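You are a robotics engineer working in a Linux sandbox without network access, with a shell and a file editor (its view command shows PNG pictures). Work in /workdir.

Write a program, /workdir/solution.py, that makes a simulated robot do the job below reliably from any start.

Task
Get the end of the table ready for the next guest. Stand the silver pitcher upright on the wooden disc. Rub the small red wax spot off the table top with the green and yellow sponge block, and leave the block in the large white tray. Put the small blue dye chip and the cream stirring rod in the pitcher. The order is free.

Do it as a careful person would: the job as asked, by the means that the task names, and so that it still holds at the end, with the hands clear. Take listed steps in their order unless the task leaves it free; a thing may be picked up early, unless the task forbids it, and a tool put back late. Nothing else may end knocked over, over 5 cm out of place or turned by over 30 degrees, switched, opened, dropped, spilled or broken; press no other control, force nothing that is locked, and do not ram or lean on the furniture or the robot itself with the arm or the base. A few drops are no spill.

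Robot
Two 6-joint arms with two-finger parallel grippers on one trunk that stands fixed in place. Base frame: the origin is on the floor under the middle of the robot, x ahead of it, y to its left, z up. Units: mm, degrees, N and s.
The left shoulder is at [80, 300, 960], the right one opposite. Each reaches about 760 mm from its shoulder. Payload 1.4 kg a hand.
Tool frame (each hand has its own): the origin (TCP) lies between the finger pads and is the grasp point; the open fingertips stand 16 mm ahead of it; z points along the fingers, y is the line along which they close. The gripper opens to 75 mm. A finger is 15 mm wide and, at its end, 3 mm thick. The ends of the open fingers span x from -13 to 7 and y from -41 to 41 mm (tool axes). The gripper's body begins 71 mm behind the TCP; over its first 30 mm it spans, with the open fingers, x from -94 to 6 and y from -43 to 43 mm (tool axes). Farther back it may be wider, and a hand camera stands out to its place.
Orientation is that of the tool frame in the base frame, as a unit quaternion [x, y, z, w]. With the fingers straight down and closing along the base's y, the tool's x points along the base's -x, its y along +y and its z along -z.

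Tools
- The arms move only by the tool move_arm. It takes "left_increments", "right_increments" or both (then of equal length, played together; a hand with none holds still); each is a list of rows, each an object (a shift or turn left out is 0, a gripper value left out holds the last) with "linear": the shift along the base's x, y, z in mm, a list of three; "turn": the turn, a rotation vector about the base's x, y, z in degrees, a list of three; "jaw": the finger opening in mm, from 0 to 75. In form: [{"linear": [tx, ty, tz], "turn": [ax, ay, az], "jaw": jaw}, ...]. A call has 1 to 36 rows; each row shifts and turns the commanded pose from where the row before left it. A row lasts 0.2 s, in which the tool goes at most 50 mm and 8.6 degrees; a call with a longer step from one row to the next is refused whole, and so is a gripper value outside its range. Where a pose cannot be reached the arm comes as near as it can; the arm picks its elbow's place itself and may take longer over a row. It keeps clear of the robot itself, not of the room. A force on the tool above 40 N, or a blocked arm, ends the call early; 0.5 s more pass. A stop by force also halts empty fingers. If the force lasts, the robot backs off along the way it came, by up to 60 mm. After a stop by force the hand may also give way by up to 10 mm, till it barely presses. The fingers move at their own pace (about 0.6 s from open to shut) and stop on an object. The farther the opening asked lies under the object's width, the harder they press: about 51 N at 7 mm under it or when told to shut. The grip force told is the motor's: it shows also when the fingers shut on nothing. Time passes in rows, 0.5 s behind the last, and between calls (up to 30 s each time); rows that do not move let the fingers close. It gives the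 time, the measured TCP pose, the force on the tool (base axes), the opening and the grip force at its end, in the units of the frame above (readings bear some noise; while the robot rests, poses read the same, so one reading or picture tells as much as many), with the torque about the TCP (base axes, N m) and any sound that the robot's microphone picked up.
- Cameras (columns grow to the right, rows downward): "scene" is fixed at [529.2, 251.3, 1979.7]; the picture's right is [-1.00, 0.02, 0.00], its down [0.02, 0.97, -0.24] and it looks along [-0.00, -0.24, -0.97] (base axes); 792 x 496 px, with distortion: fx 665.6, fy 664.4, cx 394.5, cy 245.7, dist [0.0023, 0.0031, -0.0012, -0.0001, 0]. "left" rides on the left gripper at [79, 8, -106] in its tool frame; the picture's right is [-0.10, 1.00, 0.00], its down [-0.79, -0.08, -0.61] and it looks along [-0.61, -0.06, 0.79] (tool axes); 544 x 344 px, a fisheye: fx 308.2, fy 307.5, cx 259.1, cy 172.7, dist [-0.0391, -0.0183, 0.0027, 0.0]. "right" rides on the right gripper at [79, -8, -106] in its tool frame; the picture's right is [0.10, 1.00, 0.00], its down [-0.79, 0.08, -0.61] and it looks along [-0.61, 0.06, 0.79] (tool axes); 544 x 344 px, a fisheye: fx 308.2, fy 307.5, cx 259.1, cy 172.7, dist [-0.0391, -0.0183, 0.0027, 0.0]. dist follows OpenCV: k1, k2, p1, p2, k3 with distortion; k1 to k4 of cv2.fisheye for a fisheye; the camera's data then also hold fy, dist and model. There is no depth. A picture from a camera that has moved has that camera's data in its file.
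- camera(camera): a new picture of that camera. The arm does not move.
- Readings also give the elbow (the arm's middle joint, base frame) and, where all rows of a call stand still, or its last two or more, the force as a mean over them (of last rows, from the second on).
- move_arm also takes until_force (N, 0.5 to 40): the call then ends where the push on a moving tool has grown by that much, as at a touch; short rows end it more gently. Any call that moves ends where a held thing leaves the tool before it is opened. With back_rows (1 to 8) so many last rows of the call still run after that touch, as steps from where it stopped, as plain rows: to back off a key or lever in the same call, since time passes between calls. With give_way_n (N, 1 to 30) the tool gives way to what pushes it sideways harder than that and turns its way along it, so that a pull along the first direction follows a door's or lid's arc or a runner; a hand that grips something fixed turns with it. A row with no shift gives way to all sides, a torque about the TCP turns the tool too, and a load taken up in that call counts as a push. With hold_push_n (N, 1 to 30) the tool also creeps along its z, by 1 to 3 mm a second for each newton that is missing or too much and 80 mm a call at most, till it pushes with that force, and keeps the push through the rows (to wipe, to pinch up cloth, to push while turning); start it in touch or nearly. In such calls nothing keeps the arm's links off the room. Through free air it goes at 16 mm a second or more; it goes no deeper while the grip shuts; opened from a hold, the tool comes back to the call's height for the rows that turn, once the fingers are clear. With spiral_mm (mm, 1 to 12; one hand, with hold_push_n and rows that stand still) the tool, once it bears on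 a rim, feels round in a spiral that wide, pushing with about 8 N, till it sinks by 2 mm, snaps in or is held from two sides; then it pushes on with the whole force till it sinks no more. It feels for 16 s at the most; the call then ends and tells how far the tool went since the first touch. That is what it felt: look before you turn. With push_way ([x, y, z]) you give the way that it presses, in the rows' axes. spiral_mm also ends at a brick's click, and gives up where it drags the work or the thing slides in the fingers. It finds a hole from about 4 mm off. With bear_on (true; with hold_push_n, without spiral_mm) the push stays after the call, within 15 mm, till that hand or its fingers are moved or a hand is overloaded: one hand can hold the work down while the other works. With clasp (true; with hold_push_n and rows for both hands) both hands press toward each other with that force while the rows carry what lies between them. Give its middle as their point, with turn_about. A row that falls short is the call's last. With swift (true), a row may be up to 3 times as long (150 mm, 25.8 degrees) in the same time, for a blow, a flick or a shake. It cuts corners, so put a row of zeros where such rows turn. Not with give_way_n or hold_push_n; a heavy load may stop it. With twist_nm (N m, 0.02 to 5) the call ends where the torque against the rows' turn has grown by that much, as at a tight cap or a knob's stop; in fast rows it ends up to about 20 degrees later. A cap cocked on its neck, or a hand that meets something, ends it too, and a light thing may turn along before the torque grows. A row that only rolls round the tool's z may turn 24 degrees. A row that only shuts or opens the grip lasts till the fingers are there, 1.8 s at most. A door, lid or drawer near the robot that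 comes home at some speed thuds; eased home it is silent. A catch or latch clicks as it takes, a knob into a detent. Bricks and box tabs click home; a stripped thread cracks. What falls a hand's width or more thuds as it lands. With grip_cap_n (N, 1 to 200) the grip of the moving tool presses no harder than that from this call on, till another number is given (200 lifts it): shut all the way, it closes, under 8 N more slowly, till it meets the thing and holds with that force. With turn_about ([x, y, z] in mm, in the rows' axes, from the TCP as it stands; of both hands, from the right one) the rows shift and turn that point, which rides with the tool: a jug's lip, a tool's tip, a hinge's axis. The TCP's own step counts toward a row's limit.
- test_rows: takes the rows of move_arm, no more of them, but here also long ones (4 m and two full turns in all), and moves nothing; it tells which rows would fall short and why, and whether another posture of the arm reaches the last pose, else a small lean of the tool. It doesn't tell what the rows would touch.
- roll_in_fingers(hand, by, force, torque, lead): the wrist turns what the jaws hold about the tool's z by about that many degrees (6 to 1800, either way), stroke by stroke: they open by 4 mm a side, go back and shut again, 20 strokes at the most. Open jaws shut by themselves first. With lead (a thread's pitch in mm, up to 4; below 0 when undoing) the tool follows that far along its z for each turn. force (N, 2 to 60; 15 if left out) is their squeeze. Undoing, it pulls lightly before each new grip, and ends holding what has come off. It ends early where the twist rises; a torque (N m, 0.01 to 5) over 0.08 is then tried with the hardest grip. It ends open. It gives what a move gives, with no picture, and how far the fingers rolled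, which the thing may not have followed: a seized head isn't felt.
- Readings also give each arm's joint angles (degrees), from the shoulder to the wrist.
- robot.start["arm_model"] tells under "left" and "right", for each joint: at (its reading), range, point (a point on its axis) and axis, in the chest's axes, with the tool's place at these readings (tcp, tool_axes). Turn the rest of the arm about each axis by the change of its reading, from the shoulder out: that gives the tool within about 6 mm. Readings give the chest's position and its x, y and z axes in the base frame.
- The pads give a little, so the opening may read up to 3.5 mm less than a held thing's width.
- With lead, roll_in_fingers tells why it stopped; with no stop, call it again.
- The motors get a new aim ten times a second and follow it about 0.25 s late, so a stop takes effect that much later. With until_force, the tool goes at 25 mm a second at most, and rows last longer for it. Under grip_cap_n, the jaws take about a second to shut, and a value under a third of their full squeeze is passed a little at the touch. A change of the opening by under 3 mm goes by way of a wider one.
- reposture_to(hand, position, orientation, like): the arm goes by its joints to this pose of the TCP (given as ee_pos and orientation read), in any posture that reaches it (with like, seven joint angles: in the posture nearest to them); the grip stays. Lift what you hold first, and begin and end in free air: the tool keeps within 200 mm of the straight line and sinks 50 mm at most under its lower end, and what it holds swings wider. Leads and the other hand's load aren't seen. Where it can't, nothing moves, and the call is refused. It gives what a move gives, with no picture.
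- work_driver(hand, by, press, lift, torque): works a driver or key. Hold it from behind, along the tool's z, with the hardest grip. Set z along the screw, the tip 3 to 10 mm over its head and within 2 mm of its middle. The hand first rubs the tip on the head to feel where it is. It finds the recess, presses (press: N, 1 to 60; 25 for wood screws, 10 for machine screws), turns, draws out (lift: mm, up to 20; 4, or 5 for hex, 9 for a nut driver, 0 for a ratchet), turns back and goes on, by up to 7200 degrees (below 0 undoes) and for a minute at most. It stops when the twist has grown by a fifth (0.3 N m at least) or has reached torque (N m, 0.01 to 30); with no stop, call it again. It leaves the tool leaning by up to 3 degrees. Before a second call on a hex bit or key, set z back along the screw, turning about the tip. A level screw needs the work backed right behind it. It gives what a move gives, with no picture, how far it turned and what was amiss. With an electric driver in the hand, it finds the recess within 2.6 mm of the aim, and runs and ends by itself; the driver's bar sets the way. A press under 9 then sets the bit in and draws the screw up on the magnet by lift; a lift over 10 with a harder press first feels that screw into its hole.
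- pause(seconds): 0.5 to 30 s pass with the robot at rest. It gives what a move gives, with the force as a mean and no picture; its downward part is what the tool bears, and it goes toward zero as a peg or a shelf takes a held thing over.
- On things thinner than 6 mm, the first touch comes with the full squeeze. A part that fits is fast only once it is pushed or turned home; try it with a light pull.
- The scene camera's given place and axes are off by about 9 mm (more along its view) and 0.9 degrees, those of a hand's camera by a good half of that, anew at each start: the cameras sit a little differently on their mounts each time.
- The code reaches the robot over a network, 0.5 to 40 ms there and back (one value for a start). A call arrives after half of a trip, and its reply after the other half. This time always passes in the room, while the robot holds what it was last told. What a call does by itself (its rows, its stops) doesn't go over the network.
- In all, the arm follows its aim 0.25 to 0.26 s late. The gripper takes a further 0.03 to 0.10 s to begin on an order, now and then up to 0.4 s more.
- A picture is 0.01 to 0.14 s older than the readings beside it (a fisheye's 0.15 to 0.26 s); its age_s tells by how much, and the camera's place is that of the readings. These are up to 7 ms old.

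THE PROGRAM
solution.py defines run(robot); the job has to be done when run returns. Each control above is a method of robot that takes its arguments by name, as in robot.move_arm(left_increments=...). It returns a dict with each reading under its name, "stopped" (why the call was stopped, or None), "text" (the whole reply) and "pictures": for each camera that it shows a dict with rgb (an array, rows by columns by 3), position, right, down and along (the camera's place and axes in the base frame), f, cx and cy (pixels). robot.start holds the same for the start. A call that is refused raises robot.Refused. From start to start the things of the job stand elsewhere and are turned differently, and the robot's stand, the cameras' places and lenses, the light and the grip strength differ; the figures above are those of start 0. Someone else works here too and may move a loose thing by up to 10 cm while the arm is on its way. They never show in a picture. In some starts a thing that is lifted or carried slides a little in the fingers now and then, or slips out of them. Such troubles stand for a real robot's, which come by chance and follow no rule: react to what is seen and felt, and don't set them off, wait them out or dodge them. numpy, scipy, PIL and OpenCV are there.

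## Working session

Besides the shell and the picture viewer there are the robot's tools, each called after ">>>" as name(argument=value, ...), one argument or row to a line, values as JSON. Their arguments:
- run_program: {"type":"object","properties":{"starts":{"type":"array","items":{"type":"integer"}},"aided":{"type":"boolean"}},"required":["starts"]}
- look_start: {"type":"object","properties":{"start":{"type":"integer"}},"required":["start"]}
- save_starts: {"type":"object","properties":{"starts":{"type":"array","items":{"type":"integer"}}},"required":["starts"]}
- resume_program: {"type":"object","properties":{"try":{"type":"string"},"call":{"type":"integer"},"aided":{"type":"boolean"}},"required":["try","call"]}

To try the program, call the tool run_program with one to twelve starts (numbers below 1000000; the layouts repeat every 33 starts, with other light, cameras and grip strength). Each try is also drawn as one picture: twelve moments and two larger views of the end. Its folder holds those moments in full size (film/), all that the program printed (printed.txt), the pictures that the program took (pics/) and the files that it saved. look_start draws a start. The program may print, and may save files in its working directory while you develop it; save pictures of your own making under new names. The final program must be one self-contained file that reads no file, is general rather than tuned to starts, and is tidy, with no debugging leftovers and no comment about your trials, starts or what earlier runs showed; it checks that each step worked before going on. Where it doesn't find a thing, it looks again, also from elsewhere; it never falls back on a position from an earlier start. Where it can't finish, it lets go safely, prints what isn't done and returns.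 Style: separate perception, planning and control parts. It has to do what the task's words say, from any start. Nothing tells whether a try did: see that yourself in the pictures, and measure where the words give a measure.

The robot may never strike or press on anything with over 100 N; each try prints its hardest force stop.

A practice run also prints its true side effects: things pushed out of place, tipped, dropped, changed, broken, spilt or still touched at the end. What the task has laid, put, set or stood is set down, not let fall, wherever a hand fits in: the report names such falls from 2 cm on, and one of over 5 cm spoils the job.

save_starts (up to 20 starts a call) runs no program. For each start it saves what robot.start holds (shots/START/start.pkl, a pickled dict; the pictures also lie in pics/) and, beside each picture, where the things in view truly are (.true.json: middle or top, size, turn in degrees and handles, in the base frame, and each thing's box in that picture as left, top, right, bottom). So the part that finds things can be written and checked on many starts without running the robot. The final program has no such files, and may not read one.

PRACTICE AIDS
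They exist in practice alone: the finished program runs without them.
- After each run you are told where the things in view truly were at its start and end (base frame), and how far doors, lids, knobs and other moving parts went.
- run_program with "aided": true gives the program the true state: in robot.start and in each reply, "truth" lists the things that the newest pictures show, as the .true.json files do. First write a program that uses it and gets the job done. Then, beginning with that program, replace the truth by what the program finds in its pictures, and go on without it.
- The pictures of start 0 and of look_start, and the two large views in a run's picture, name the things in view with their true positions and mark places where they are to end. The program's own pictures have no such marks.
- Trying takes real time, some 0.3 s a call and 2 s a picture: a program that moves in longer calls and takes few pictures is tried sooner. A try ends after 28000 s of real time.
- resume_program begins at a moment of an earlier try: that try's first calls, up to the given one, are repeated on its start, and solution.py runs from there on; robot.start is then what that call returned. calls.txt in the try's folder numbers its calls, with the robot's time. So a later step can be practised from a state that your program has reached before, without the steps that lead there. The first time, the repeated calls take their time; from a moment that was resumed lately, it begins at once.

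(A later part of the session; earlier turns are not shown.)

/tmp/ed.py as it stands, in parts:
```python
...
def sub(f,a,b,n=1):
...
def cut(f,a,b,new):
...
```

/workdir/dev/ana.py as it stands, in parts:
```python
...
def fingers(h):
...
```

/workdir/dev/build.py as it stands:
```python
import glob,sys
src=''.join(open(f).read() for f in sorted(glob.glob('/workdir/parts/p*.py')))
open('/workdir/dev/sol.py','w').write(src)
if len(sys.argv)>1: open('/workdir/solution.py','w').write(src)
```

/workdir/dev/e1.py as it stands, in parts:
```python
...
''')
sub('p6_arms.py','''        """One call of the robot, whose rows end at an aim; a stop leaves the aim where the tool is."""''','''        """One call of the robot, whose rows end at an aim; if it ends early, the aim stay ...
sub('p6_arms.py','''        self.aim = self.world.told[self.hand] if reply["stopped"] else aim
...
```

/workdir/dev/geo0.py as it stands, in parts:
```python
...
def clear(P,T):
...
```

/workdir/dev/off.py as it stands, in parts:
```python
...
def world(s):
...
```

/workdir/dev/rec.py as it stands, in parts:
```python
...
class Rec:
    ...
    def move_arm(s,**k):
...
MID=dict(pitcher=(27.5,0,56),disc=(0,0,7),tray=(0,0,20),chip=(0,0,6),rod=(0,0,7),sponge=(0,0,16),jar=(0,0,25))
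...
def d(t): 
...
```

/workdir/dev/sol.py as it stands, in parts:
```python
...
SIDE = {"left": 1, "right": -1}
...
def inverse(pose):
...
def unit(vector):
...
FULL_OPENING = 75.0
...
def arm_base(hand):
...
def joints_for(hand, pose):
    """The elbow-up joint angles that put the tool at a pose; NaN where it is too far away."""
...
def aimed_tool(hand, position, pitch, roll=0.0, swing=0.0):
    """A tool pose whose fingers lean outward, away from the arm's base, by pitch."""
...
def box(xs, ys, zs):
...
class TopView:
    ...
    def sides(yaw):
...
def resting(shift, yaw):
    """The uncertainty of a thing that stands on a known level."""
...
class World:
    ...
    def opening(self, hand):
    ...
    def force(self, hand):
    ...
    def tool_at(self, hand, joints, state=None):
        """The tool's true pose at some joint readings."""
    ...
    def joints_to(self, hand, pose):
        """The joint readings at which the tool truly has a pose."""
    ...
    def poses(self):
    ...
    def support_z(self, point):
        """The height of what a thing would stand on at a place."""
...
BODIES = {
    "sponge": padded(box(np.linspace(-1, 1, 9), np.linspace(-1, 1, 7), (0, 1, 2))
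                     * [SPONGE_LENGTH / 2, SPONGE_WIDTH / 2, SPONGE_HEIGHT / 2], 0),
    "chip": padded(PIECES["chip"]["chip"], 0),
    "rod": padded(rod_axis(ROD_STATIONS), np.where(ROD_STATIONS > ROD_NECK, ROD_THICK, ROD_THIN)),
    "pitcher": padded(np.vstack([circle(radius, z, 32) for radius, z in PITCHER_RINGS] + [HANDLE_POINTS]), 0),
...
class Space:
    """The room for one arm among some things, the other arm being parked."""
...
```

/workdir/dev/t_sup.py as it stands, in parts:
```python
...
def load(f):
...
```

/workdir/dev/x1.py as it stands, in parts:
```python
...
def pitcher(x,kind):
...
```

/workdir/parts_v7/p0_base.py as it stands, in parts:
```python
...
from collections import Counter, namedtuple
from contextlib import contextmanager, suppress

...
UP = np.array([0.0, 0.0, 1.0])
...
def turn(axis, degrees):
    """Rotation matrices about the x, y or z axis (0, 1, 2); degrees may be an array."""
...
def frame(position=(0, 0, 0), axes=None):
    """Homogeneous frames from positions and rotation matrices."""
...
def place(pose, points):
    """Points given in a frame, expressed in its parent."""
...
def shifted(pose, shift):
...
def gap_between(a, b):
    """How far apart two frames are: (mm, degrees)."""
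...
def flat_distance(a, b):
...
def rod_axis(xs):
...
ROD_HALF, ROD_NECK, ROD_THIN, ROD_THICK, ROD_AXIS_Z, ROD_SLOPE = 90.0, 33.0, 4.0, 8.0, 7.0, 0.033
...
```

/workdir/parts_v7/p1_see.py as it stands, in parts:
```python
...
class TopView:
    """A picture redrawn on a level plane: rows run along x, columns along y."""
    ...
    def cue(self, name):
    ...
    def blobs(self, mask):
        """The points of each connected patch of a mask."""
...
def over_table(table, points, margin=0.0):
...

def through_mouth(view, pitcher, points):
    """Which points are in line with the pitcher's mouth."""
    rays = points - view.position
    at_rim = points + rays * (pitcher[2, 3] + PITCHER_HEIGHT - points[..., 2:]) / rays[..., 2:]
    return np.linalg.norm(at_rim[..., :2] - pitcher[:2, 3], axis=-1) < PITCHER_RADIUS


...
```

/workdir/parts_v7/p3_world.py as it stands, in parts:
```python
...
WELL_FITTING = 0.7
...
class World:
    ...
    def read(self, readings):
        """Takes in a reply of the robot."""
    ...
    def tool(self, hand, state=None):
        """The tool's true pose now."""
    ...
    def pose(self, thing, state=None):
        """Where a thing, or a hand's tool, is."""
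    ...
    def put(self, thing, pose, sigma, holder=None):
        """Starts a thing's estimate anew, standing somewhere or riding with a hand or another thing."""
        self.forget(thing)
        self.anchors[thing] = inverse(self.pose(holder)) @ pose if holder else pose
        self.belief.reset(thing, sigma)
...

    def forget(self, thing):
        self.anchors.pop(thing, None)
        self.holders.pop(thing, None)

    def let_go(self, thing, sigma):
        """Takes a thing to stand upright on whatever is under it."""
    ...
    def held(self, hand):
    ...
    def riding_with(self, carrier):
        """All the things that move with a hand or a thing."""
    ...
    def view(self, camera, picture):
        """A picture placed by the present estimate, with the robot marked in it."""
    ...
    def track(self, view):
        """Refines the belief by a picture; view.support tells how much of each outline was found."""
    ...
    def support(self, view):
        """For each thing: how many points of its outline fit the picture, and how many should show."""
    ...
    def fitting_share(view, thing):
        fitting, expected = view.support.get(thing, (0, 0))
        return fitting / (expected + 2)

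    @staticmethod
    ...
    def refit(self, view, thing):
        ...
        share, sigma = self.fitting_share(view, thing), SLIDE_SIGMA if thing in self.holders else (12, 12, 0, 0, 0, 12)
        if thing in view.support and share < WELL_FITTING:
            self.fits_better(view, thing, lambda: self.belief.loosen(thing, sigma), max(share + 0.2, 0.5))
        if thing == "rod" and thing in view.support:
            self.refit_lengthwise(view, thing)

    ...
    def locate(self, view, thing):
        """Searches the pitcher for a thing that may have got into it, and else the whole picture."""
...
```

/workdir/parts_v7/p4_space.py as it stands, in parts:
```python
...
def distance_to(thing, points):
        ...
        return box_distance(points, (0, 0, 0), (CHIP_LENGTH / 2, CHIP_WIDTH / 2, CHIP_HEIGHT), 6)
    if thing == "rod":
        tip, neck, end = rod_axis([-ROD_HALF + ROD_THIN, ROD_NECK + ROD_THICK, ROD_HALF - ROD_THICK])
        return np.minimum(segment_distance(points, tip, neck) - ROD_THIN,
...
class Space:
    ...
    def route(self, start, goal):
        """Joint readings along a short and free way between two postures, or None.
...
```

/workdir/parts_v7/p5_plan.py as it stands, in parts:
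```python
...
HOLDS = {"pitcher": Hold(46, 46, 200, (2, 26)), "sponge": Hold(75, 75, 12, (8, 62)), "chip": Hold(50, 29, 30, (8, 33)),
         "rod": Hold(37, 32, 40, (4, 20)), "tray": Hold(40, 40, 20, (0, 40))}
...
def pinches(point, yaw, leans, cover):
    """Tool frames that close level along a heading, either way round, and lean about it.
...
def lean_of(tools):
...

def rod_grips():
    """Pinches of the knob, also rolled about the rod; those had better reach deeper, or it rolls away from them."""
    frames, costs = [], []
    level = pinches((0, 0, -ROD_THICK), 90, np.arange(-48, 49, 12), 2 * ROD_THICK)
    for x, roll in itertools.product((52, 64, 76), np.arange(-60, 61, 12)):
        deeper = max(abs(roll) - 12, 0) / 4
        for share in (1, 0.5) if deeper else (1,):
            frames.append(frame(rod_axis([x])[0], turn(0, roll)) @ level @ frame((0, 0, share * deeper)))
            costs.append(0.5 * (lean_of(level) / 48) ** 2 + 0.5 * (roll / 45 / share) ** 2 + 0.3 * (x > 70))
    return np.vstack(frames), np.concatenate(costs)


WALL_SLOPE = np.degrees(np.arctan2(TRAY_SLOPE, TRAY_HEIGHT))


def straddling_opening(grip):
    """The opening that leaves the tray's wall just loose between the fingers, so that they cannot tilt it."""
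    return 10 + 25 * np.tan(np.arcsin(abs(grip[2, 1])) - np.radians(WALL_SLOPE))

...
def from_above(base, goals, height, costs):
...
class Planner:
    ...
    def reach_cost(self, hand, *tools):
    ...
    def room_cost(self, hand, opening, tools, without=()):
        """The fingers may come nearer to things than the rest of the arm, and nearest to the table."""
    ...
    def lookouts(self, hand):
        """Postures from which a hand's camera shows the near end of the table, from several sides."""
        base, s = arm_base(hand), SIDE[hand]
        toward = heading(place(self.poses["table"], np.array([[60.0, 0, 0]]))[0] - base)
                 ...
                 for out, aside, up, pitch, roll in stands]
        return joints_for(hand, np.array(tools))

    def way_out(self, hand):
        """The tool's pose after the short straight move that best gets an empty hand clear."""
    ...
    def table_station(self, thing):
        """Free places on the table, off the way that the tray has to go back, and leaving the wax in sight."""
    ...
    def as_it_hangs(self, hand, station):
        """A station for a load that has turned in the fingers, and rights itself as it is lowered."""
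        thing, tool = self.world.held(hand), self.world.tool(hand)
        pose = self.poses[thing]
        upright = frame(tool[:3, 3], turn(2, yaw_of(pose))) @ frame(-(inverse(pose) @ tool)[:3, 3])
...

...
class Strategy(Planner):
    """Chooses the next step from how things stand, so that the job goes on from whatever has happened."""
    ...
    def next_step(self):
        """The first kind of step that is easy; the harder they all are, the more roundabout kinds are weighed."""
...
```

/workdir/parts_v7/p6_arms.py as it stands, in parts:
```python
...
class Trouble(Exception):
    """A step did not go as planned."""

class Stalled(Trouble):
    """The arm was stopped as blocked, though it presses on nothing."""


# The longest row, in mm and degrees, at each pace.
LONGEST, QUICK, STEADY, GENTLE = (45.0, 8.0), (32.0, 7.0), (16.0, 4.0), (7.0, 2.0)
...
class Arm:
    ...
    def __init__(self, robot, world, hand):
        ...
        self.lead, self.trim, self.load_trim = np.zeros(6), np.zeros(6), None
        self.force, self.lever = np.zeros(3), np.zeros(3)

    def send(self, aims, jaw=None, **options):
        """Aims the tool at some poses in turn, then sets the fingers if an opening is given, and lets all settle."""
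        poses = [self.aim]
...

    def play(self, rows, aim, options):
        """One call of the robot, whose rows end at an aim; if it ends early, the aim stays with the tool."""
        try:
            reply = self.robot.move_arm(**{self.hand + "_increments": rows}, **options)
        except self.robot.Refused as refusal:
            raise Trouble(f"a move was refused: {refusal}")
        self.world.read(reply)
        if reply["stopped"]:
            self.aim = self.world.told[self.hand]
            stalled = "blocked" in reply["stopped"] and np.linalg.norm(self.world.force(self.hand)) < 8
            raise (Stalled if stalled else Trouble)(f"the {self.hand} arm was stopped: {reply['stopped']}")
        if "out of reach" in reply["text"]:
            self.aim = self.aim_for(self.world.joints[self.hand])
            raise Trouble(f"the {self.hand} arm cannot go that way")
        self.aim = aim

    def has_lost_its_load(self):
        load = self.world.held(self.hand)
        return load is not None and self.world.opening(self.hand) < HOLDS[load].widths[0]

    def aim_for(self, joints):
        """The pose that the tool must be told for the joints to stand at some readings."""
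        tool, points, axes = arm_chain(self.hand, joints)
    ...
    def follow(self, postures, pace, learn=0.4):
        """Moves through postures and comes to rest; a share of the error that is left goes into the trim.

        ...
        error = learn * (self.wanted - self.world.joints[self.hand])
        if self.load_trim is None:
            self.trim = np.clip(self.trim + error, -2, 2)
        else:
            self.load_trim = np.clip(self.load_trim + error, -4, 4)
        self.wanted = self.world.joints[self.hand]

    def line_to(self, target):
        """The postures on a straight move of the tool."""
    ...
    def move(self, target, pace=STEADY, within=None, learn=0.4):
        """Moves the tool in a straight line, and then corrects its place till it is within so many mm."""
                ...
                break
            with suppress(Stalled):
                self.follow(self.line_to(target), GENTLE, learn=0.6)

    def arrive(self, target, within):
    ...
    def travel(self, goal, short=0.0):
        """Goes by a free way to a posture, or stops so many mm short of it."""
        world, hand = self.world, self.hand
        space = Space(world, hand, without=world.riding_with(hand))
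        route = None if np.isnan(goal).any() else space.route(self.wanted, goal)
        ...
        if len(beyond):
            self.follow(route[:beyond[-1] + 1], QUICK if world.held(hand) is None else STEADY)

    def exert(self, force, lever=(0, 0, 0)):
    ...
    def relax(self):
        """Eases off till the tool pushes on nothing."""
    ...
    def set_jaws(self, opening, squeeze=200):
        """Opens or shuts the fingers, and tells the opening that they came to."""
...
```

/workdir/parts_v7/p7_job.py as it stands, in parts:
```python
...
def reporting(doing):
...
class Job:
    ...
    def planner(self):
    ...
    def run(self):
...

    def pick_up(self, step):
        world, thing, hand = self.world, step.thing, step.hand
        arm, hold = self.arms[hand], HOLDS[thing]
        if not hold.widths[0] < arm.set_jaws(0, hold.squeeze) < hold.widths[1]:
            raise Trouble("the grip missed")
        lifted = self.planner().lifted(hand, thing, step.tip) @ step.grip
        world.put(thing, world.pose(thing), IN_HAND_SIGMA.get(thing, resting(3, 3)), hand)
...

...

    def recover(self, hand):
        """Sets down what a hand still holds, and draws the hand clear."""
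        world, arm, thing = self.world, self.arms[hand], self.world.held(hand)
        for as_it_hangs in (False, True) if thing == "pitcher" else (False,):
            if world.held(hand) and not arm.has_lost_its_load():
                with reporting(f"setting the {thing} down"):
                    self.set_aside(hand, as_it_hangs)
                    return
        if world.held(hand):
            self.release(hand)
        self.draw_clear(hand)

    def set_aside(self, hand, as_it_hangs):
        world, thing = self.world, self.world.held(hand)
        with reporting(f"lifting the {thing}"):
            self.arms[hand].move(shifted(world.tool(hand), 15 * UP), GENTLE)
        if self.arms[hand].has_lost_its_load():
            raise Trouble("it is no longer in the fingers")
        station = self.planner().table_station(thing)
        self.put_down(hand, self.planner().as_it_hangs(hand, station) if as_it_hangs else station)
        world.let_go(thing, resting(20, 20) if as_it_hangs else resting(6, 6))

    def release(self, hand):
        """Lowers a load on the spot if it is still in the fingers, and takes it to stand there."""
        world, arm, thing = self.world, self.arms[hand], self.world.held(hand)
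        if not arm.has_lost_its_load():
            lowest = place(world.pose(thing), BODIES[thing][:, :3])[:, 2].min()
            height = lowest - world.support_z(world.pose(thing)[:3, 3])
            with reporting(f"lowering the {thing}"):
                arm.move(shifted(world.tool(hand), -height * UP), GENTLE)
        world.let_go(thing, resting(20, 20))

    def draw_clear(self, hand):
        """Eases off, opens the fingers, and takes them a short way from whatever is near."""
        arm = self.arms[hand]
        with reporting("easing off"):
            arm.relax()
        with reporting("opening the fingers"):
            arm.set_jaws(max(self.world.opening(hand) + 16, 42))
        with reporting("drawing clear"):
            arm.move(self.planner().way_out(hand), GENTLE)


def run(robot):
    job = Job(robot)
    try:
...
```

View /workdir/view/t.png

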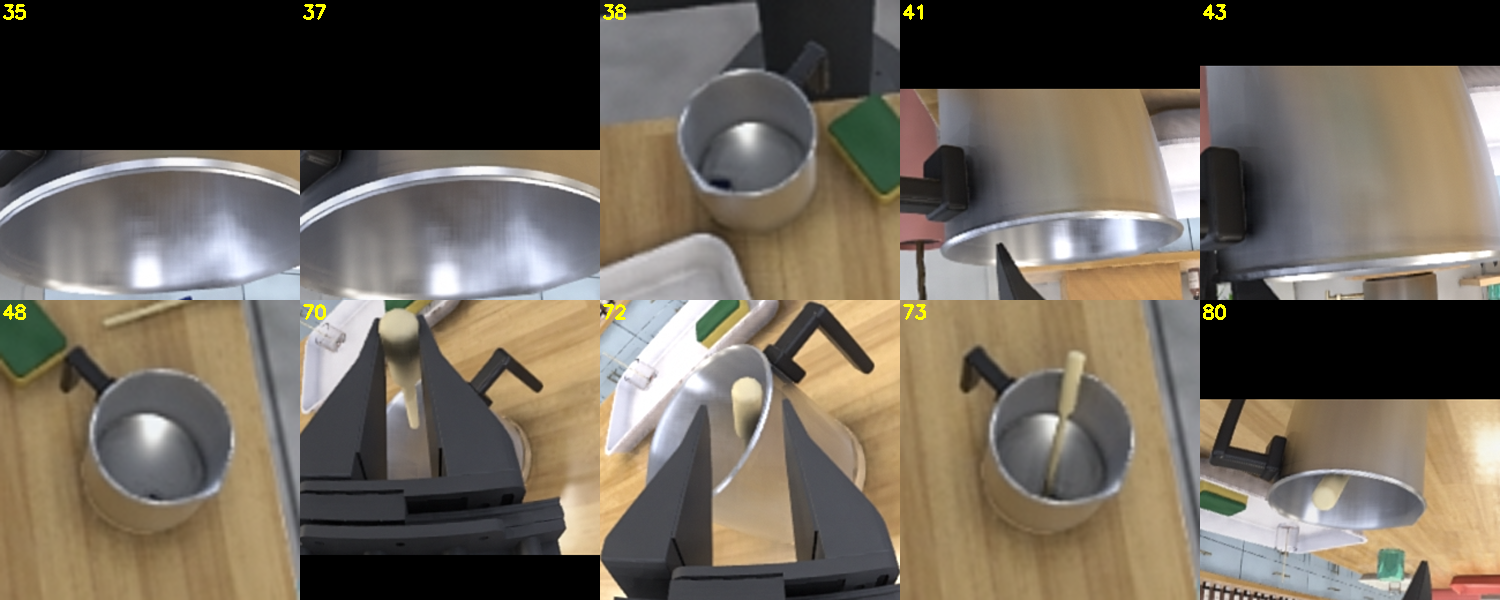

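```bash
cd /workdir/dev; cat > sunk.py <<'E'
from t_sup import *
import re,os
def area(v,P,thr,m):
    x,y,z=P[:3,3];top=TopView(v,z+CHIP_HEIGHT,1.5,(x-70,x+70),(y-70,y+70))
    rays=top.points-v.position;at=top.points+rays*(z+PITCHER_HEIGHT-top.points[...,2:])/rays[...,2:]
    ins=np.linalg.norm(at[...,:2]-P[:2,3],axis=-1)<PITCHER_RADIUS+m
    return max([len(p)*top.step**2 for p in top.blobs((top.cue('blue')>thr)&ins)],default=0)
pos=[];neg=[]
for f in sorted(glob.glob('/workdir/runs/02[6789]_*/full.txt')):
    t=open(f).read();r=os.path.dirname(f)
    if 'chip>pitcher' not in t: continue
    k0=[int(k) for k in re.findall(r'\n  (\d+) #',t[:t.index('chip>pitcher')])][-1]
    t=t[t.rindex('chip>pitcher'):];t=t[:t.index('after:')];k1=[int(k) for k in re.findall(r'\n  (\d+) #',t)][-1]
    for k,o in ((k0,neg),(k1,pos)):
        W,c,p,T=load(f'{r}/w{k:03d}.pkl');v=W.track(W.view(c,p));a=W.pose('pitcher');s=W.fitting_share(v,'pitcher');W.locate(v,'pitcher');P=W.pose('pitcher')
        if flat_distance(a,P)>4:
            tr=[x for x in T if 'pitcher' in x['name']][0]['centre'];ref=[x for x in T if 'tray' in x['name']][0]['centre'];E=lambda P:(place(P,np.array([MID['pitcher']],float))[0]-tr-(place(W.pose('tray'),np.array([MID['tray']],float))[0]-ref))[:2]
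            print('refound',r[-5:],k,E(a),'%.2f'%s,E(P),'%.2f'%W.fitting_share(v,'pitcher'))
        o.append([area(v,P,*x) for x in ((.06,0),(.06,8),(.045,8))])
print(np.sort(pos,0)[:6].T);print(np.sort(neg,0)[-6:].T)
E
python3 sunk.py; grep -n '"blue"' ../parts/p1_see.py
```

```text
refound 42027 43 [-6.3 -6.5] 0.48 [ 4.1 -1.7] 0.93
[[ 0.   0.   0.   0.   0.  27. ]
 [ 0.   0.   0.   0.   0.  49.5]
 [ 0.   0.   0.   0.   4.5 81. ]]
[[0 0 0 0 0 0]
 [0 0 0 0 0 0]
 [0 0 0 0 0 0]]
15:            "blue": (b - np.maximum(r, g)) / total,
275:    patch = coloured_patch(view, table, TABLE_Z + CHIP_HEIGHT - 4, "blue", 0.1, (120, 900), 1.5)
347:    patches = top.blobs((top.cue("blue") > 0.06) & through_mouth(view, pitcher, top.points))
```

```bash
cd /workdir/dev; cat > /tmp/e.py <<'E'
from ed import *
# aim after a stop
sub('p6_arms.py','''        self.force, self.lever = np.zeros(3), np.zeros(3)

    def send''','''        self.force, self.lever = np.zeros(3), np.zeros(3)
        self.aim_is_sure = True

    def send''')
sub('p6_arms.py','''        """One call of the robot, whose rows end at an aim; if it ends early, the aim stays with the tool."""''',
'''        """One call of the robot, whose rows end at an aim; if it ends early, the aim stays somewhere near the tool."""''')
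sub('p6_arms.py','''            self.aim = self.world.told[self.hand]
''','''            self.aim, self.aim_is_sure = self.world.told[self.hand], False
''')
sub('p6_arms.py','''            self.aim = self.aim_for(self.world.joints[self.hand])
''','''            self.aim, self.aim_is_sure = self.aim_for(self.world.joints[self.hand]), False
''')
sub('p6_arms.py','''        """Goes by a free way to a posture, or stops so many mm short of it."""''',
'''        """Goes by a free way to a posture, or stops so many mm short of it.

        Where it comes to rest in free air tells anew what it is aimed at."""''')
sub('p6_arms.py','''            self.follow(route[:beyond[-1] + 1], QUICK if world.held(hand) is None else STEADY)
''','''            pace = QUICK if world.held(hand) is None else STEADY
            self.follow(route[:beyond[-1] + 1], pace, learn=0.4 * self.aim_is_sure)
            if not self.aim_is_sure:
                self.aim, self.aim_is_sure = self.aim_for(self.wanted), self.load_trim is None
''')
sub('p6_arms.py','''        if self.load_trim is None:
            self.trim = np.clip(self.trim + error, -2, 2)
        else:
            self.load_trim = np.clip(self.load_trim + error, -4, 4)
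''','''        if self.load_trim is None:
            self.trim = np.clip(self.trim + error, -2, 2)
        else:
            self.load_trim = np.clip(self.load_trim + error, -4, 4)
''')
# chip in pitcher
sub('p1_see.py','''def through_mouth(view, pitcher, points):
    """Which points are in line with the pitcher's mouth."""''','''def through_mouth(view, pitcher, points, margin=0.0):
    """Which points are in line with the pitcher's mouth."""''')
sub('p1_see.py','''pitcher[:2, 3], axis=-1) < PITCHER_RADIUS
''','''pitcher[:2, 3], axis=-1) < PITCHER_RADIUS + margin
''')
sub('p1_see.py','''top.blobs((top.cue("blue") > 0.06) & through_mouth(view, pitcher, top.points))
    return pitcher if any(len(patch) * top.step ** 2 > 40 for''','''top.blobs((top.cue("blue") > 0.05) & through_mouth(view, pitcher, top.points, 6))
    return pitcher if any(len(patch) * top.step ** 2 > 25 for''')
# world
sub('p3_world.py','''        self.forget(thing)
        self.anchors[thing] = inverse''','''        self.holders.pop(thing, None)
        self.anchors[thing] = inverse''')
sub('p3_world.py','''        self.anchors.pop(thing, None)
        self.holders.pop(thing, None)

    def let_go''','''        for name in [thing, *self.riding_with(thing)]:
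            self.anchors.pop(name, None)
            self.holders.pop(name, None)

    def let_go''')
sub('p3_world.py','''        if thing in view.support and share < WELL_FITTING:
''','''        if view.support.get(thing, (0, 0))[1] < (20 if thing == "rod" else 1):
            return
        if share < WELL_FITTING:
''')
sub('p3_world.py','''        if thing == "rod" and thing in view.support:
''','''        if thing == "rod":
''')
sub('p3_world.py','''        fitting, expected = view.support.get(thing, (0, 0))
        return expected >= 8 and fitting < 0.35 * expected
''','''        """From afar, any straight edge fits one side of the rod."""
        fitting, expected = view.support.get(thing, (0, 0))
        whole_rod = (thing, view.camera) == ("rod", "scene") and expected > 30
        return expected >= 8 and fitting < (0.5 if whole_rod else 0.35) * expected
''')
E
PYTHONPATH=. python3 /tmp/e.py; grep -n "forget" ../parts/*.py; cat ../parts/p4_space.py | sed -n 95,218p
```

```text
../parts/p3_world.py:135:    def forget(self, thing):
../parts/p7_job.py:117:                world.forget(thing)
    """The spheres of a hand and of all that rides with it, in its tool's frame."""
    spheres = [HAND_BODY, finger_spheres(world.opening(hand))]
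    for thing in world.riding_with(hand):
        relative = inverse(world.tool(hand)) @ world.pose(thing)
        spheres.append(padded(place(relative, BODIES[thing][:, :3]), BODIES[thing][:, 3]))
    return np.vstack(spheres)


class Space:
    """The room for one arm among some things, the other arm being parked."""

    def __init__(self, world, hand, poses=None, without=()):
        self.world, self.hand = world, hand
        poses = world.poses() if poses is None else poses
        self.poses = {thing: pose for thing, pose in {**poses, "stand": np.eye(4)}.items() if thing not in without}

    def gaps(self, points, radii):
        """For each set of spheres, its least distance from the things."""
        gaps = np.full(points.shape[:-1], FAR)
        radii = np.broadcast_to(radii, gaps.shape)
        for thing, pose in self.poses.items():
            if np.isfinite(EXTENT[thing]):
                near = np.square(points - pose[:3, 3]).sum(-1) < np.square(EXTENT[thing] + FAR + radii)
            else:
                near = points[..., 2] < TABLE_Z + FAR + radii
            distance = distance_to(thing, (points[near] - pose[:3, 3]) @ pose[:3, :3]) - radii[near]
            gaps[near] = np.minimum(gaps[near], distance)
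        return gaps.min(-1)

    def body_gaps(self, poses, spheres):
        """The clearance of some spheres that ride in each of some frames."""
        flat = poses.reshape(-1, 4, 4)
        gaps = [self.gaps(place(flat[i:i + 400], spheres[:, :3]), spheres[:, 3]) for i in range(0, len(flat), 400)]
        return np.concatenate(gaps + [[]]).reshape(poses.shape[:-2])

    def arm_gaps(self, joints, spheres):
        """The clearance of the arm, and of spheres that ride with its tool, at some joint readings."""
        joints = np.nan_to_num(joints)
        centres, radii = arm_spheres(self.hand, joints)
        return np.minimum(self.body_gaps(self.world.tool_at(self.hand, joints), spheres),
                          self.gaps(centres[..., 3:, :], radii[3:] + 5))

    def route(self, start, goal):
        """Joint readings along a short and free way between two postures, or None.

        The pitcher is kept upright on it."""
        spheres, load = carried_spheres(self.world, self.hand), self.world.held(self.hand)
        grip = inverse(self.world.tool(self.hand)) @ self.world.pose(load or self.hand)
        ways = self.arcs(start, goal, grip if load == "pitcher" else None)
        tools = tool_pose(self.hand, ways)
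        places = tools[..., :3, 3]
        steps = np.linalg.norm(np.diff(places, axis=1), axis=-1) + 1.5 * np.abs(np.diff(ways, axis=1)).max(-1)
        lengths = steps.sum(1) + 20 * np.maximum(6 - leeway(ways).min(1), 0)
        if load:
            lengths += 3 * (steps[:, 1::3] * self.hazard(load, tools[:, 1::3] @ grip)).sum(1)
        ample, end_gaps = 22 if load == "pitcher" else 32, self.arm_gaps(np.array([start, goal]), spheres)
        best, least = None, np.inf
        for index in np.argsort(lengths):
            if lengths[index] >= least:
                break
            apart = np.linalg.norm(places[index, :, None] - places[index, [0, -1]], axis=-1)
            enough = (end_gaps - 2 + 0.25 * apart).min(1)
            for every in (4, 1):
                gaps = self.arm_gaps(ways[index, ::every], spheres)
                margin = gaps[gaps < enough[::every]].min(initial=ample)
                cost = lengths[index] + 20 * (ample - margin) if margin >= 7 else np.inf
                if cost >= least:
                    break
            else:
                best, least = ways[index], cost
        return best

    def hazard(self, load, poses):
        """How bad it would be if a load slipped or sagged at some poses: off the table, over a thing, or near one."""
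        others, spheres = Space(self.world, None, self.poses, ["table"]), BODIES[load][::len(BODIES[load]) // 36 + 1]
        fallen = shifted(poses, (TABLE_Z - poses[..., 2:3, 3]) * UP)
        return 2 * ~over_table(self.poses["table"], poses[..., :3, 3], 25) + (others.body_gaps(fallen, spheres) < 0) + \
            3 * (1 - others.body_gaps(poses, spheres) / FAR)

    def arcs(self, start, goal, upright):
        """Ways between two postures that bulge upward and toward the arm's base, the hand leaning more on them."""
        leans = (0, 15, 32) if upright is None else (0, 8)
        up, inward, lean, late, early = np.array(list(itertools.product(
            (0, 20, 45, 80, 130, 190), (0, 40, 100, 180), leans, (0, 0.2), (0, 0.2)))).T[..., None, None]
        time = np.linspace(0, 1, 49)[:, None]
        share = np.clip((time - late) / (1 - late - early), 0, 1)
        bulge = np.sin(np.pi / 2 * np.minimum(np.minimum(time, 1 - time) / 0.3, 1))
        ends = tool_pose(self.hand, np.array([start, goal]))
        tools = tool_pose(self.hand, start + share * (goal - start))
        outward = unit((tools[..., :3, 3] - arm_base(self.hand)) * [1, 1, 0])
        tools[..., 2:3, 3] = ends[0, 2, 3] + share * (ends[1, 2, 3] - ends[0, 2, 3])
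        tools[..., :3, 3] += bulge * (up * UP - inward * outward)
        turns = np.cross(outward, UP) * lean * bulge
        if upright is not None:
            first, last = (ends @ upright)[:, :3, 2]
            turns += np.degrees(np.cross((tools @ upright)[..., :3, 2], first + share * (last - first)))
        tools[..., :3, :3] = from_rotvec(turns.reshape(-1, 3)).reshape(turns.shape + (3,)) @ tools[..., :3, :3]
        ways = joints_for(self.hand, tools)
        least = min(2, leeway(start), leeway(goal)) - 0.5
        return ways[(leeway(ways).min(1) >= least) & (np.abs(np.diff(ways, axis=1)).max((1, 2)) < 15)]


def own_gap(joints):
    """How much nearer the hand may come to the robot itself: its upper arms, their bases, its stand and its mast."""
    tool, points, _ = arm_chain("left", joints)
    hull, shoulder = place(tool, HAND_HULL), points[..., None, 1, :]
    along = unit(points[..., None, 2, :] - shoulder)
    nearest = shoulder + np.clip(dot(hull - shoulder, along), 0, UPPER_ARM[2]) * along
    return np.minimum.reduce([
        np.linalg.norm(hull - nearest, axis=-1) - 64,
        segment_distance(hull, arm_base("left") - 80 * UP, arm_base("left") + 20 * UP) - 74,
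        segment_distance(hull, arm_base("right"), arm_base("right") + UPPER_ARM) - 130,
        distance_to("stand", hull) - 36,
        np.hypot(hull[..., 0], hull[..., 1]) - 100]).min(-1)


def leeway(joints):
    """How far joint readings are from the arm's limits, in degrees or in steps of 2 mm of reach or of room."""
    bend = np.radians(np.maximum(joints[..., 2] - STRAIGHT_ELBOW, 0))
    reach = (np.linalg.norm(UPPER_ARM) + np.linalg.norm(FOREARM)) * (1 - np.cos(bend / 2))
    limits = np.array(np.minimum(np.minimum(joints - JOINT_LOW, JOINT_HIGH - joints).min(-1), reach / 2))
    cramped = (limits > 0) & ((joints[..., 2] > 95) | (joints[..., 0] > 55))
    limits[cramped] = np.minimum(limits[cramped], own_gap(joints[cramped]) / 2)
    return np.nan_to_num(limits, nan=-99)
```

```bash
cd /workdir/dev; cat > /tmp/e.py <<'E'
from ed import *
sub('p6_arms.py','''class Stalled(Trouble):
    """The arm was stopped as blocked, though it presses on nothing."""


''','')
cut('p6_arms.py','    def play(self','    def has_lost_its_load','''    def play(self, rows, aim, options):
        """One call of the robot, whose rows end at an aim; if it ends early, the aim stays somewhere near the tool.

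        An arm that only trails under its load, and presses on nothing, is not taken to be blocked."""
        try:
            reply = self.robot.move_arm(**{self.hand + "_increments": rows}, **options)
        except self.robot.Refused as refusal:
            raise Trouble(f"a move was refused: {refusal}")
        self.world.read(reply)
        holding_still = self.aim_for(self.world.joints[self.hand])
        if reply["stopped"]:
            self.aim, self.aim_is_sure = self.world.told[self.hand], False
            trails = gap_between(aim, holding_still)[0] < 25 and np.linalg.norm(self.world.force(self.hand)) < 8
            if not (trails and "blocked" in reply["stopped"]):
                raise Trouble(f"the {self.hand} arm was stopped: {reply['stopped']}")
        elif "out of reach" in reply["text"]:
            self.aim, self.aim_is_sure = holding_still, False
            raise Trouble(f"the {self.hand} arm cannot go that way")
        else:
            self.aim = aim

''')
sub('p6_arms.py','''            with suppress(Stalled):
                self.follow(self.line_to(target), GENTLE, learn=0.6)
''','''            self.follow(self.line_to(target), GENTLE, learn=0.6)
''')
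sub('p0_base.py',', suppress','')
cut('p5_plan.py','def rod_grips','WALL_SLOPE = ','''def rod_grips():
    """Pinches of the knob, also rolled about the rod; those had better reach deeper, or it rolls away from them.

    The shaft is only pinched where the knob cannot be got at."""
    frames, costs = [], []
    knob, shaft = (pinches((0, 0, -depth), 90, np.arange(-48, 49, 12), 2 * depth) for depth in (ROD_THICK, ROD_THIN + 1))
    for x, roll in itertools.product((52, 64, 76), np.arange(-60, 61, 12)):
        deeper = max(abs(roll) - 12, 0) / 4
        for share in (1, 0.5) if deeper else (1,):
            frames.append(frame(rod_axis([x])[0], turn(0, roll)) @ knob @ frame((0, 0, share * deeper)))
            costs.append(0.5 * (lean_of(knob) / 48) ** 2 + 0.5 * (roll / 45 / share) ** 2 + 0.3 * (x > 70))
    for x, roll in itertools.product((-50, -20, 10), (-10, 0, 10)):
        frames.append(frame(rod_axis([x])[0], turn(0, roll)) @ shaft)
        costs.append(4 + 0.5 * (lean_of(shaft) / 48) ** 2 + (x / 50) ** 2)
    return np.vstack(frames), np.concatenate(costs)


''')
sub('p5_plan.py','''        """A station for a load that has turned in the fingers, and rights itself as it is lowered."""
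        thing, tool = self.world.held(hand), self.world.tool(hand)
''','''        """A station for a load that has moved in the fingers.

        The pitcher rights itself as it is lowered; a small thing is let go before the fingers meet the table."""
        thing, tool = self.world.held(hand), self.world.tool(hand)
        if thing != "pitcher":
            return from_above(station.base, shifted(station.goals, 14 * UP), 20, station.costs)
''')
sub('p7_job.py','''        arm, hold = self.arms[hand], HOLDS[thing]
        if not hold.widths[0] < arm.set_jaws(0, hold.squeeze) < hold.widths[1]:
            raise Trouble("the grip missed")
        lifted''','''        arm = self.arms[hand]
        self.grasp(hand, thing)
        lifted''')
sub('p7_job.py','''    def pick_up(self, step):
        world, thing, hand = self.world, step.thing, step.hand
        arm = self.arms[hand]
''','''    def grasp(self, hand, thing):
        """Shuts the fingers; if they have only caught the side of the rod's knob, they reach deeper and shut again."""
        arm, hold = self.arms[hand], HOLDS[thing]
        width = arm.set_jaws(0, hold.squeeze)
        if thing == "rod" and 2 * ROD_THIN + 1 < width < 2 * ROD_THICK - 2:
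            arm.set_jaws(2 * ROD_THICK + 9)
            arm.move(self.world.tool(hand) @ frame((0, 0, 6)), GENTLE, within=2)
            width = arm.set_jaws(0, hold.squeeze)
        if not hold.widths[0] < width < hold.widths[1]:
            raise Trouble("the grip missed")

    def pick_up(self, step):
        world, thing, hand, arm = self.world, step.thing, step.hand, self.arms[step.hand]
''')
cut('p7_job.py','    def recover(self','def run(robot)','''    def recover(self, hand):
        """Sets down what a hand still holds, at a free place or else on the spot, and draws the hand clear."""
        world, arm, thing = self.world, self.arms[hand], self.world.held(hand)
        for as_it_hangs in (False, True) * 2:
            if not world.held(hand) or arm.has_lost_its_load():
                break
            with reporting(f"setting the {thing} down"):
                self.set_aside(hand, as_it_hangs)
                return
            if as_it_hangs and world.held(hand) and self.lower(hand):
                break
        if world.held(hand):
            world.let_go(thing, resting(20, 20))
        self.draw_clear(hand)

    def set_aside(self, hand, as_it_hangs):
        world, thing = self.world, self.world.held(hand)
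        with reporting(f"lifting the {thing}"):
            self.arms[hand].move(shifted(world.tool(hand), 15 * UP), GENTLE)
        if self.arms[hand].has_lost_its_load():
            raise Trouble("it is no longer in the fingers")
        station = self.planner().table_station(thing)
        self.put_down(hand, self.planner().as_it_hangs(hand, station) if as_it_hangs else station)
        world.let_go(thing, resting(20, 20) if as_it_hangs else resting(6, 6))

    def lower(self, hand):
        """Lowers a load that is over the table, and tells whether it has come down."""
        def height():
            pose = world.pose(thing)
            return place(pose, BODIES[thing][:, :3])[:, 2].min() - world.support_z(pose[:3, 3])

        world, arm, thing = self.world, self.arms[hand], self.world.held(hand)
        if arm.has_lost_its_load() or not over_table(world.pose("table"), world.pose(thing)[:3, 3], 25):
            return False
        with reporting(f"lowering the {thing}"):
            arm.move(shifted(world.tool(hand), -height() * UP), GENTLE)
        return height() < 25

    def draw_clear(self, hand):
        """Eases off, opens the fingers, and takes them a short way from whatever is near."""
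        arm, wide = self.arms[hand], max(self.world.opening(hand) + 16, 42)
        for _ in range(4):
            with reporting("letting go"):
                arm.relax()
                arm.set_jaws(wide)
                break
        with reporting("drawing clear"):
            arm.move(self.planner().way_out(hand), GENTLE)


''')
E
PYTHONPATH=. python3 /tmp/e.py; python3 build.py; python3 lint.py; awk 'length>120' sol.py; grep -n "def over_table" -A8 ../parts/*.py; grep -n "def aimed_tool" -A8 ../parts/*.py; grep -n "def set_aside\|^def run\|def has_lost" sol.py; grep -n "def shows" -A10 ../parts/p1_see.py
```

```text
unused []
dups set()
attrs never read set()
    knob, shaft = (pinches((0, 0, -depth), 90, np.arange(-48, 49, 12), 2 * depth) for depth in (ROD_THICK, ROD_THIN + 1))
../parts/p1_see.py:162:def over_table(table, points, margin=0.0):
../parts/p1_see.py-163-    local = (points - table[:3, 3]) @ table[:3, :3]
../parts/p1_see.py-164-    return (local[..., 0] > margin) & (np.abs(local[..., 1]) < TABLE_WIDTH / 2 - margin)
../parts/p1_see.py-165-
../parts/p1_see.py-166-
../parts/p1_see.py-167-def in_tray(tray, points, margin=0.0):
../parts/p1_see.py-168-    local = np.abs((points - tray[:3, 3]) @ tray[:3, :3])
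../parts/p1_see.py-169-    return (local[..., 0] < TRAY_LENGTH / 2 - margin) & (local[..., 1] < TRAY_WIDTH / 2 - margin)
../parts/p1_see.py-170-
../parts/p0_base.py:177:def aimed_tool(hand, position, pitch, roll=0.0, swing=0.0):
../parts/p0_base.py-178-    """A tool pose whose fingers lean outward, away from the arm's base, by pitch."""
../parts/p0_base.py-179-    position = np.asarray(position, float)
../parts/p0_base.py-180-    axes = turn(2, heading(position - arm_base(hand))) @ turn(1, -np.asarray(pitch)) @ turn(0, swing)
../parts/p0_base.py-181-    return frame(position, axes @ turn(2, roll) @ FINGERS_DOWN)
../parts/p0_base.py-182-
../parts/p0_base.py-183-
../parts/p0_base.py-184-def ring(length, width, corner, z, count=4):
../parts/p0_base.py-185-    """The outline of a rounded rectangle at a height, anticlockwise."""
2363:    def has_lost_its_load(self):
2808:    def set_aside(self, hand, as_it_hangs):
2843:def run(robot):
74:    def shows(self, points):
75-        """Which points lie in the picture and not behind the robot."""
76-        return self.sample(self.hidden, self.pixels(points), outside=1) == 0
77-
78-    def hide(self, points, margin=0):
79-        """Marks what lies behind the convex hull of some points as hidden."""
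80-        hull = cv2.convexHull(np.clip(self.pixels(points), -4000, 4000).astype(np.int32))
81-        cv2.fillConvexPoly(self.hidden, hull, 1)
82-        if margin:
83-            cv2.polylines(self.hidden, [hull], True, 1, 2 * margin)
84-
```

```bash
cd /workdir/dev; cat > /tmp/e.py <<'E'
from ed import *
sub('p5_plan.py','''    frames, costs = [], []
    knob, shaft = (pinches((0, 0, -depth), 90, np.arange(-48, 49, 12), 2 * depth) for depth in (ROD_THICK, ROD_THIN + 1))
''','''    frames, costs, leans = [], [], np.arange(-48, 49, 12)
    knob, shaft = (pinches((0, 0, -depth), 90, leans, 2 * depth) for depth in (ROD_THICK, ROD_THIN + 1))
''')
sub('p5_plan.py','''        """Postures from which a hand's camera shows the near end of the table, from several sides."""
''','''        """Postures from which a hand's camera shows what is unseen in the pitcher, and the table from several sides."""
''')
sub('p5_plan.py','''        return joints_for(hand, np.array(tools))

''','''        unseen = set(self.world.riding_with("pitcher")) - self.world.seen_inside
        return [*(self.over_pitcher(hand) if unseen else []), *joints_for(hand, np.array(tools))]

    def over_pitcher(self, hand):
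        """The posture, if any, from which a hand's camera looks most steeply past the fingers into the pitcher."""
        foot, mount = self.poses["pitcher"][:3, 3], self.world.mounts[hand]
        short, up, pitch, roll, swing = box((0, 40, 80), (260, 320), range(0, 61, 10), range(-100, 101, 20),
                                            range(-40, 41, 20)).T
        eyes = foot + short[:, None] * unit((arm_base(hand) - foot) * [1, 1, 0]) + up[:, None] * UP
        tools = aimed_tool(hand, eyes, pitch, roll, swing) @ frame(-mount[:3, 3])
        right, down, along = place(inverse(tools @ mount), foot[None])[:, 0].T
        in_sight = (np.abs(right) < 0.7 * along) & (down > -0.45 * along) & (down < -0.2 * along)
        costs = np.where(in_sight, 10 * short / up + self.reach_cost(hand, tools), np.inf)
        kept = np.isfinite(costs)
        costs[kept] += self.room_cost(hand, FULL_OPENING, [shifted(tools[kept], -15 * UP)])
        return [self.world.joints_to(hand, tools[np.argmin(costs)])] if np.isfinite(costs.min()) else []

''')
E
PYTHONPATH=. python3 /tmp/e.py; python3 build.py; python3 lint.py; awk 'length>120' sol.py; cat > peek.py <<'E'
from t_sup import *
for r in sorted(glob.glob('/workdir/runs/029_*')):
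    W,c,p,T=load(sorted(glob.glob(r+'/w*.pkl'))[-1]);S=Strategy(W);o=[]
    for h in SIDE:
        for q in S.over_pitcher(h):
            e=(W.tool_at(h,q)@W.mounts[h])[:3,3]-W.pose('pitcher')[:3,3];o.append((h,e.round(),Space(W,h).route(W.joints[h],q) is not None))
    print(r[-5:],W.pose('pitcher')[:2,3],*o)
W,c,p,T=load(sorted(glob.glob('/workdir/runs/029_start42015/w*.pkl'))[-1]);t=time.time()
import rec
s=Strategy(W).next_step();print(rec.d(s),s.grip[:3,3],time.time()-t)
E
python3 peek.py
```

```text
unused []
dups set()
attrs never read set()Traceback (most recent call last):
  File "/workdir/dev/peek.py", line 5, in <module>
    for q in S.over_pitcher(h):
             ~~~~~~~~~~~~~~^^^
  File "/workdir/dev/sol.py", line 1962, in over_pitcher
    short, up, pitch, roll, swing = box((0, 40, 80), (260, 320), range(0, 61, 10), range(-100, 101, 20),
                                    ~~~^^^^^^^^^^^^^^^^^^^^^^^^^^^^^^^^^^^^^^^^^^^^^^^^^^^^^^^^^^^^^^^^^
                                        range(-40, 41, 20)).T
                                        ^^^^^^^^^^^^^^^^^^^
TypeError: box() takes 3 positional arguments but 5 were given
```

```bash
cd /workdir/dev; cat ../solution.py; grep -n "^def box" -A4 ../parts/p0_base.py; grep -n "def over_pitcher" -A16 ../parts/p5_plan.py
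```

```text
import sys
sys.path.insert(0,'/workdir/dev')
from rec import run
199:def box(xs, ys, zs):
200-    return np.array(list(itertools.product(xs, ys, zs)), float)
201-
202-
203-def rod_axis(xs):
393:    def over_pitcher(self, hand):
394-        """The posture, if any, from which a hand's camera looks most steeply past the fingers into the pitcher."""
395-        foot, mount = self.poses["pitcher"][:3, 3], self.world.mounts[hand]
396-        short, up, pitch, roll, swing = box((0, 40, 80), (260, 320), range(0, 61, 10), range(-100, 101, 20),
397-                                            range(-40, 41, 20)).T
398-        eyes = foot + short[:, None] * unit((arm_base(hand) - foot) * [1, 1, 0]) + up[:, None] * UP
399-        tools = aimed_tool(hand, eyes, pitch, roll, swing) @ frame(-mount[:3, 3])
400-        right, down, along = place(inverse(tools @ mount), foot[None])[:, 0].T
401-        in_sight = (np.abs(right) < 0.7 * along) & (down > -0.45 * along) & (down < -0.2 * along)
402-        costs = np.where(in_sight, 10 * short / up + self.reach_cost(hand, tools), np.inf)
403-        kept = np.isfinite(costs)
404-        costs[kept] += self.room_cost(hand, FULL_OPENING, [shifted(tools[kept], -15 * UP)])
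405-        return [self.world.joints_to(hand, tools[np.argmin(costs)])] if np.isfinite(costs.min()) else []
406-
407-    def way_out(self, hand):
408-        """The tool's pose after the short straight move that best gets an empty hand clear."""
409-        tool, spheres = self.world.tool(hand), carried_spheres(self.world, hand)
```

```bash
cd /workdir/dev; cat > /tmp/e.py <<'E'
from ed import *
sub('p0_base.py','''def box(xs, ys, zs):
    return np.array(list(itertools.product(xs, ys, zs)), float)
''','''def box(*ranges):
    """Every combination of the values in some ranges."""
    return np.array(list(itertools.product(*ranges)), float)
''')
sub('p4_space.py','''np.array(list(itertools.product(
            (0, 20, 45, 80, 130, 190), (0, 40, 100, 180), leans, (0, 0.2), (0, 0.2)))).T[..., None, None]''','''box((0, 20, 45, 80, 130, 190), (0, 40, 100, 180), leans,
                                            (0, 0.2), (0, 0.2)).T[..., None, None]''')
E
PYTHONPATH=. python3 /tmp/e.py; python3 build.py; python3 lint.py; python3 peek.py
```

```text
unused []
dups set()
attrs never read set()
42015 [752.6 -79.2]
42019 [652.  218.1]
42021 [583.2 134.7] ('left', array([-76.,  24., 260.]), True)
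42024 [691.3  64.2]
42025 [ 674.2 -106.2]
42026 [576.1 210.1] ('left', array([-79.,  14., 320.]), True)
42027 [795.8 -69.2]
42028 [672.3 100. ]
42029 [801.5 -84.2]
42030 [665.9  98.6]
42031 [683.1   0.7]
42032 [638.9 137.8]
rod>table 5.3 r/24 [-56.1   0.   17.4] 2.8153257369995117
```

```bash
cd /workdir/dev; cat > /tmp/e.py <<'E'
from ed import *
sub('p5_plan.py','''box((0, 40, 80), (260, 320), range(0, 61, 10), range(-100, 101, 20),
                                            range(-40, 41, 20)).T''','''box(range(0, 161, 40), (220, 270, 320), range(0, 61, 10), range(-100, 101, 20),
                                            range(-40, 41, 20)).T''')
sub('p5_plan.py','''        in_sight = (np.abs(right) < 0.7 * along) & (down > -0.45 * along) & (down < -0.2 * along)
''','''        in_sight = (np.abs(right) < 0.85 * along) & (down > -0.5 * along) & (down < 0.4 * np.abs(right) - 0.25 * along)
''')
E
PYTHONPATH=. python3 /tmp/e.py; python3 build.py; python3 lint.py;  awk 'length>120' sol.py; python3 peek.py; time bash both.sh d.py "[0,4,7,16]" 2>&1 | cut -c1-200 | tail -20
```

```text
unused []
dups set()
attrs never read set()
42015 [752.6 -79.2]
42019 [652.  218.1] ('left', array([-119.,   16.,  320.]), True)
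42021 [583.2 134.7] ('left', array([-38.,  12., 270.]), True) ('right', array([-123., -102.,  270.]), True)
42024 [691.3  64.2] ('left', array([-112.,   42.,  270.]), True)
42025 [ 674.2 -106.2] ('right', array([-114.,  -36.,  270.]), True)
42026 [576.1 210.1] ('left', array([-39.,   7., 270.]), True)
42027 [795.8 -69.2]
42028 [672.3 100. ] ('left', array([-114.,   37.,  320.]), True)
42029 [801.5 -84.2]
42030 [665.9  98.6] ('left', array([-152.,   50.,  320.]), True)
42031 [683.1   0.7] ('left', array([-144.,   69.,  270.]), True) ('right', array([-144.,  -70.,  270.]), True)
42032 [638.9 137.8] ('left', array([-77.,  22., 270.]), True)
rod>table 5.3 r/24 [-56.1   0.   17.4] 2.8387937545776367
0 sponge>wax>table 0.4 r/20 | pitcher>disc 1.4 r/60 | sponge>tray 1.2 r/38 | chip>pitcher 0.4 l/22 | rod>pitcher 0.5 l/27 [] 224s cpu 14
4 sponge>wax>tray 2.1 r/45 | tray>table 0.3 r/27 | pitcher>table 0.5 r/48+10 | tray>table 0.2 r/27 | chip>pitcher 3.1 l/49 | rod>pitcher 2.6 l/38 | pitcher>disc 0.1 l/68H [] 269s cpu 23
7 sponge>wax>table 0.4 r/20 | pitcher>table 0.0 r/62H | chip>pitcher 1.7 l/36 | pitcher>disc 0.0 l/48 | rod>pitcher 0.5 l/27 | tray>table 2.5 r/41 | sponge>tray 1.5 r/38 | tray>table 1.0 r/41 [] 302s 
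16 sponge>wax>tray 0.4 r/20 | pitcher>table 0.3 r/48+10 | chip>pitcher 3.8 l/49 | rod>pitcher 2.5 l/38 | pitcher>disc 0.0 r/62H [] 221s cpu 16
real	1m25.993s
user	1m58.975s
sys	0m4.974s
```

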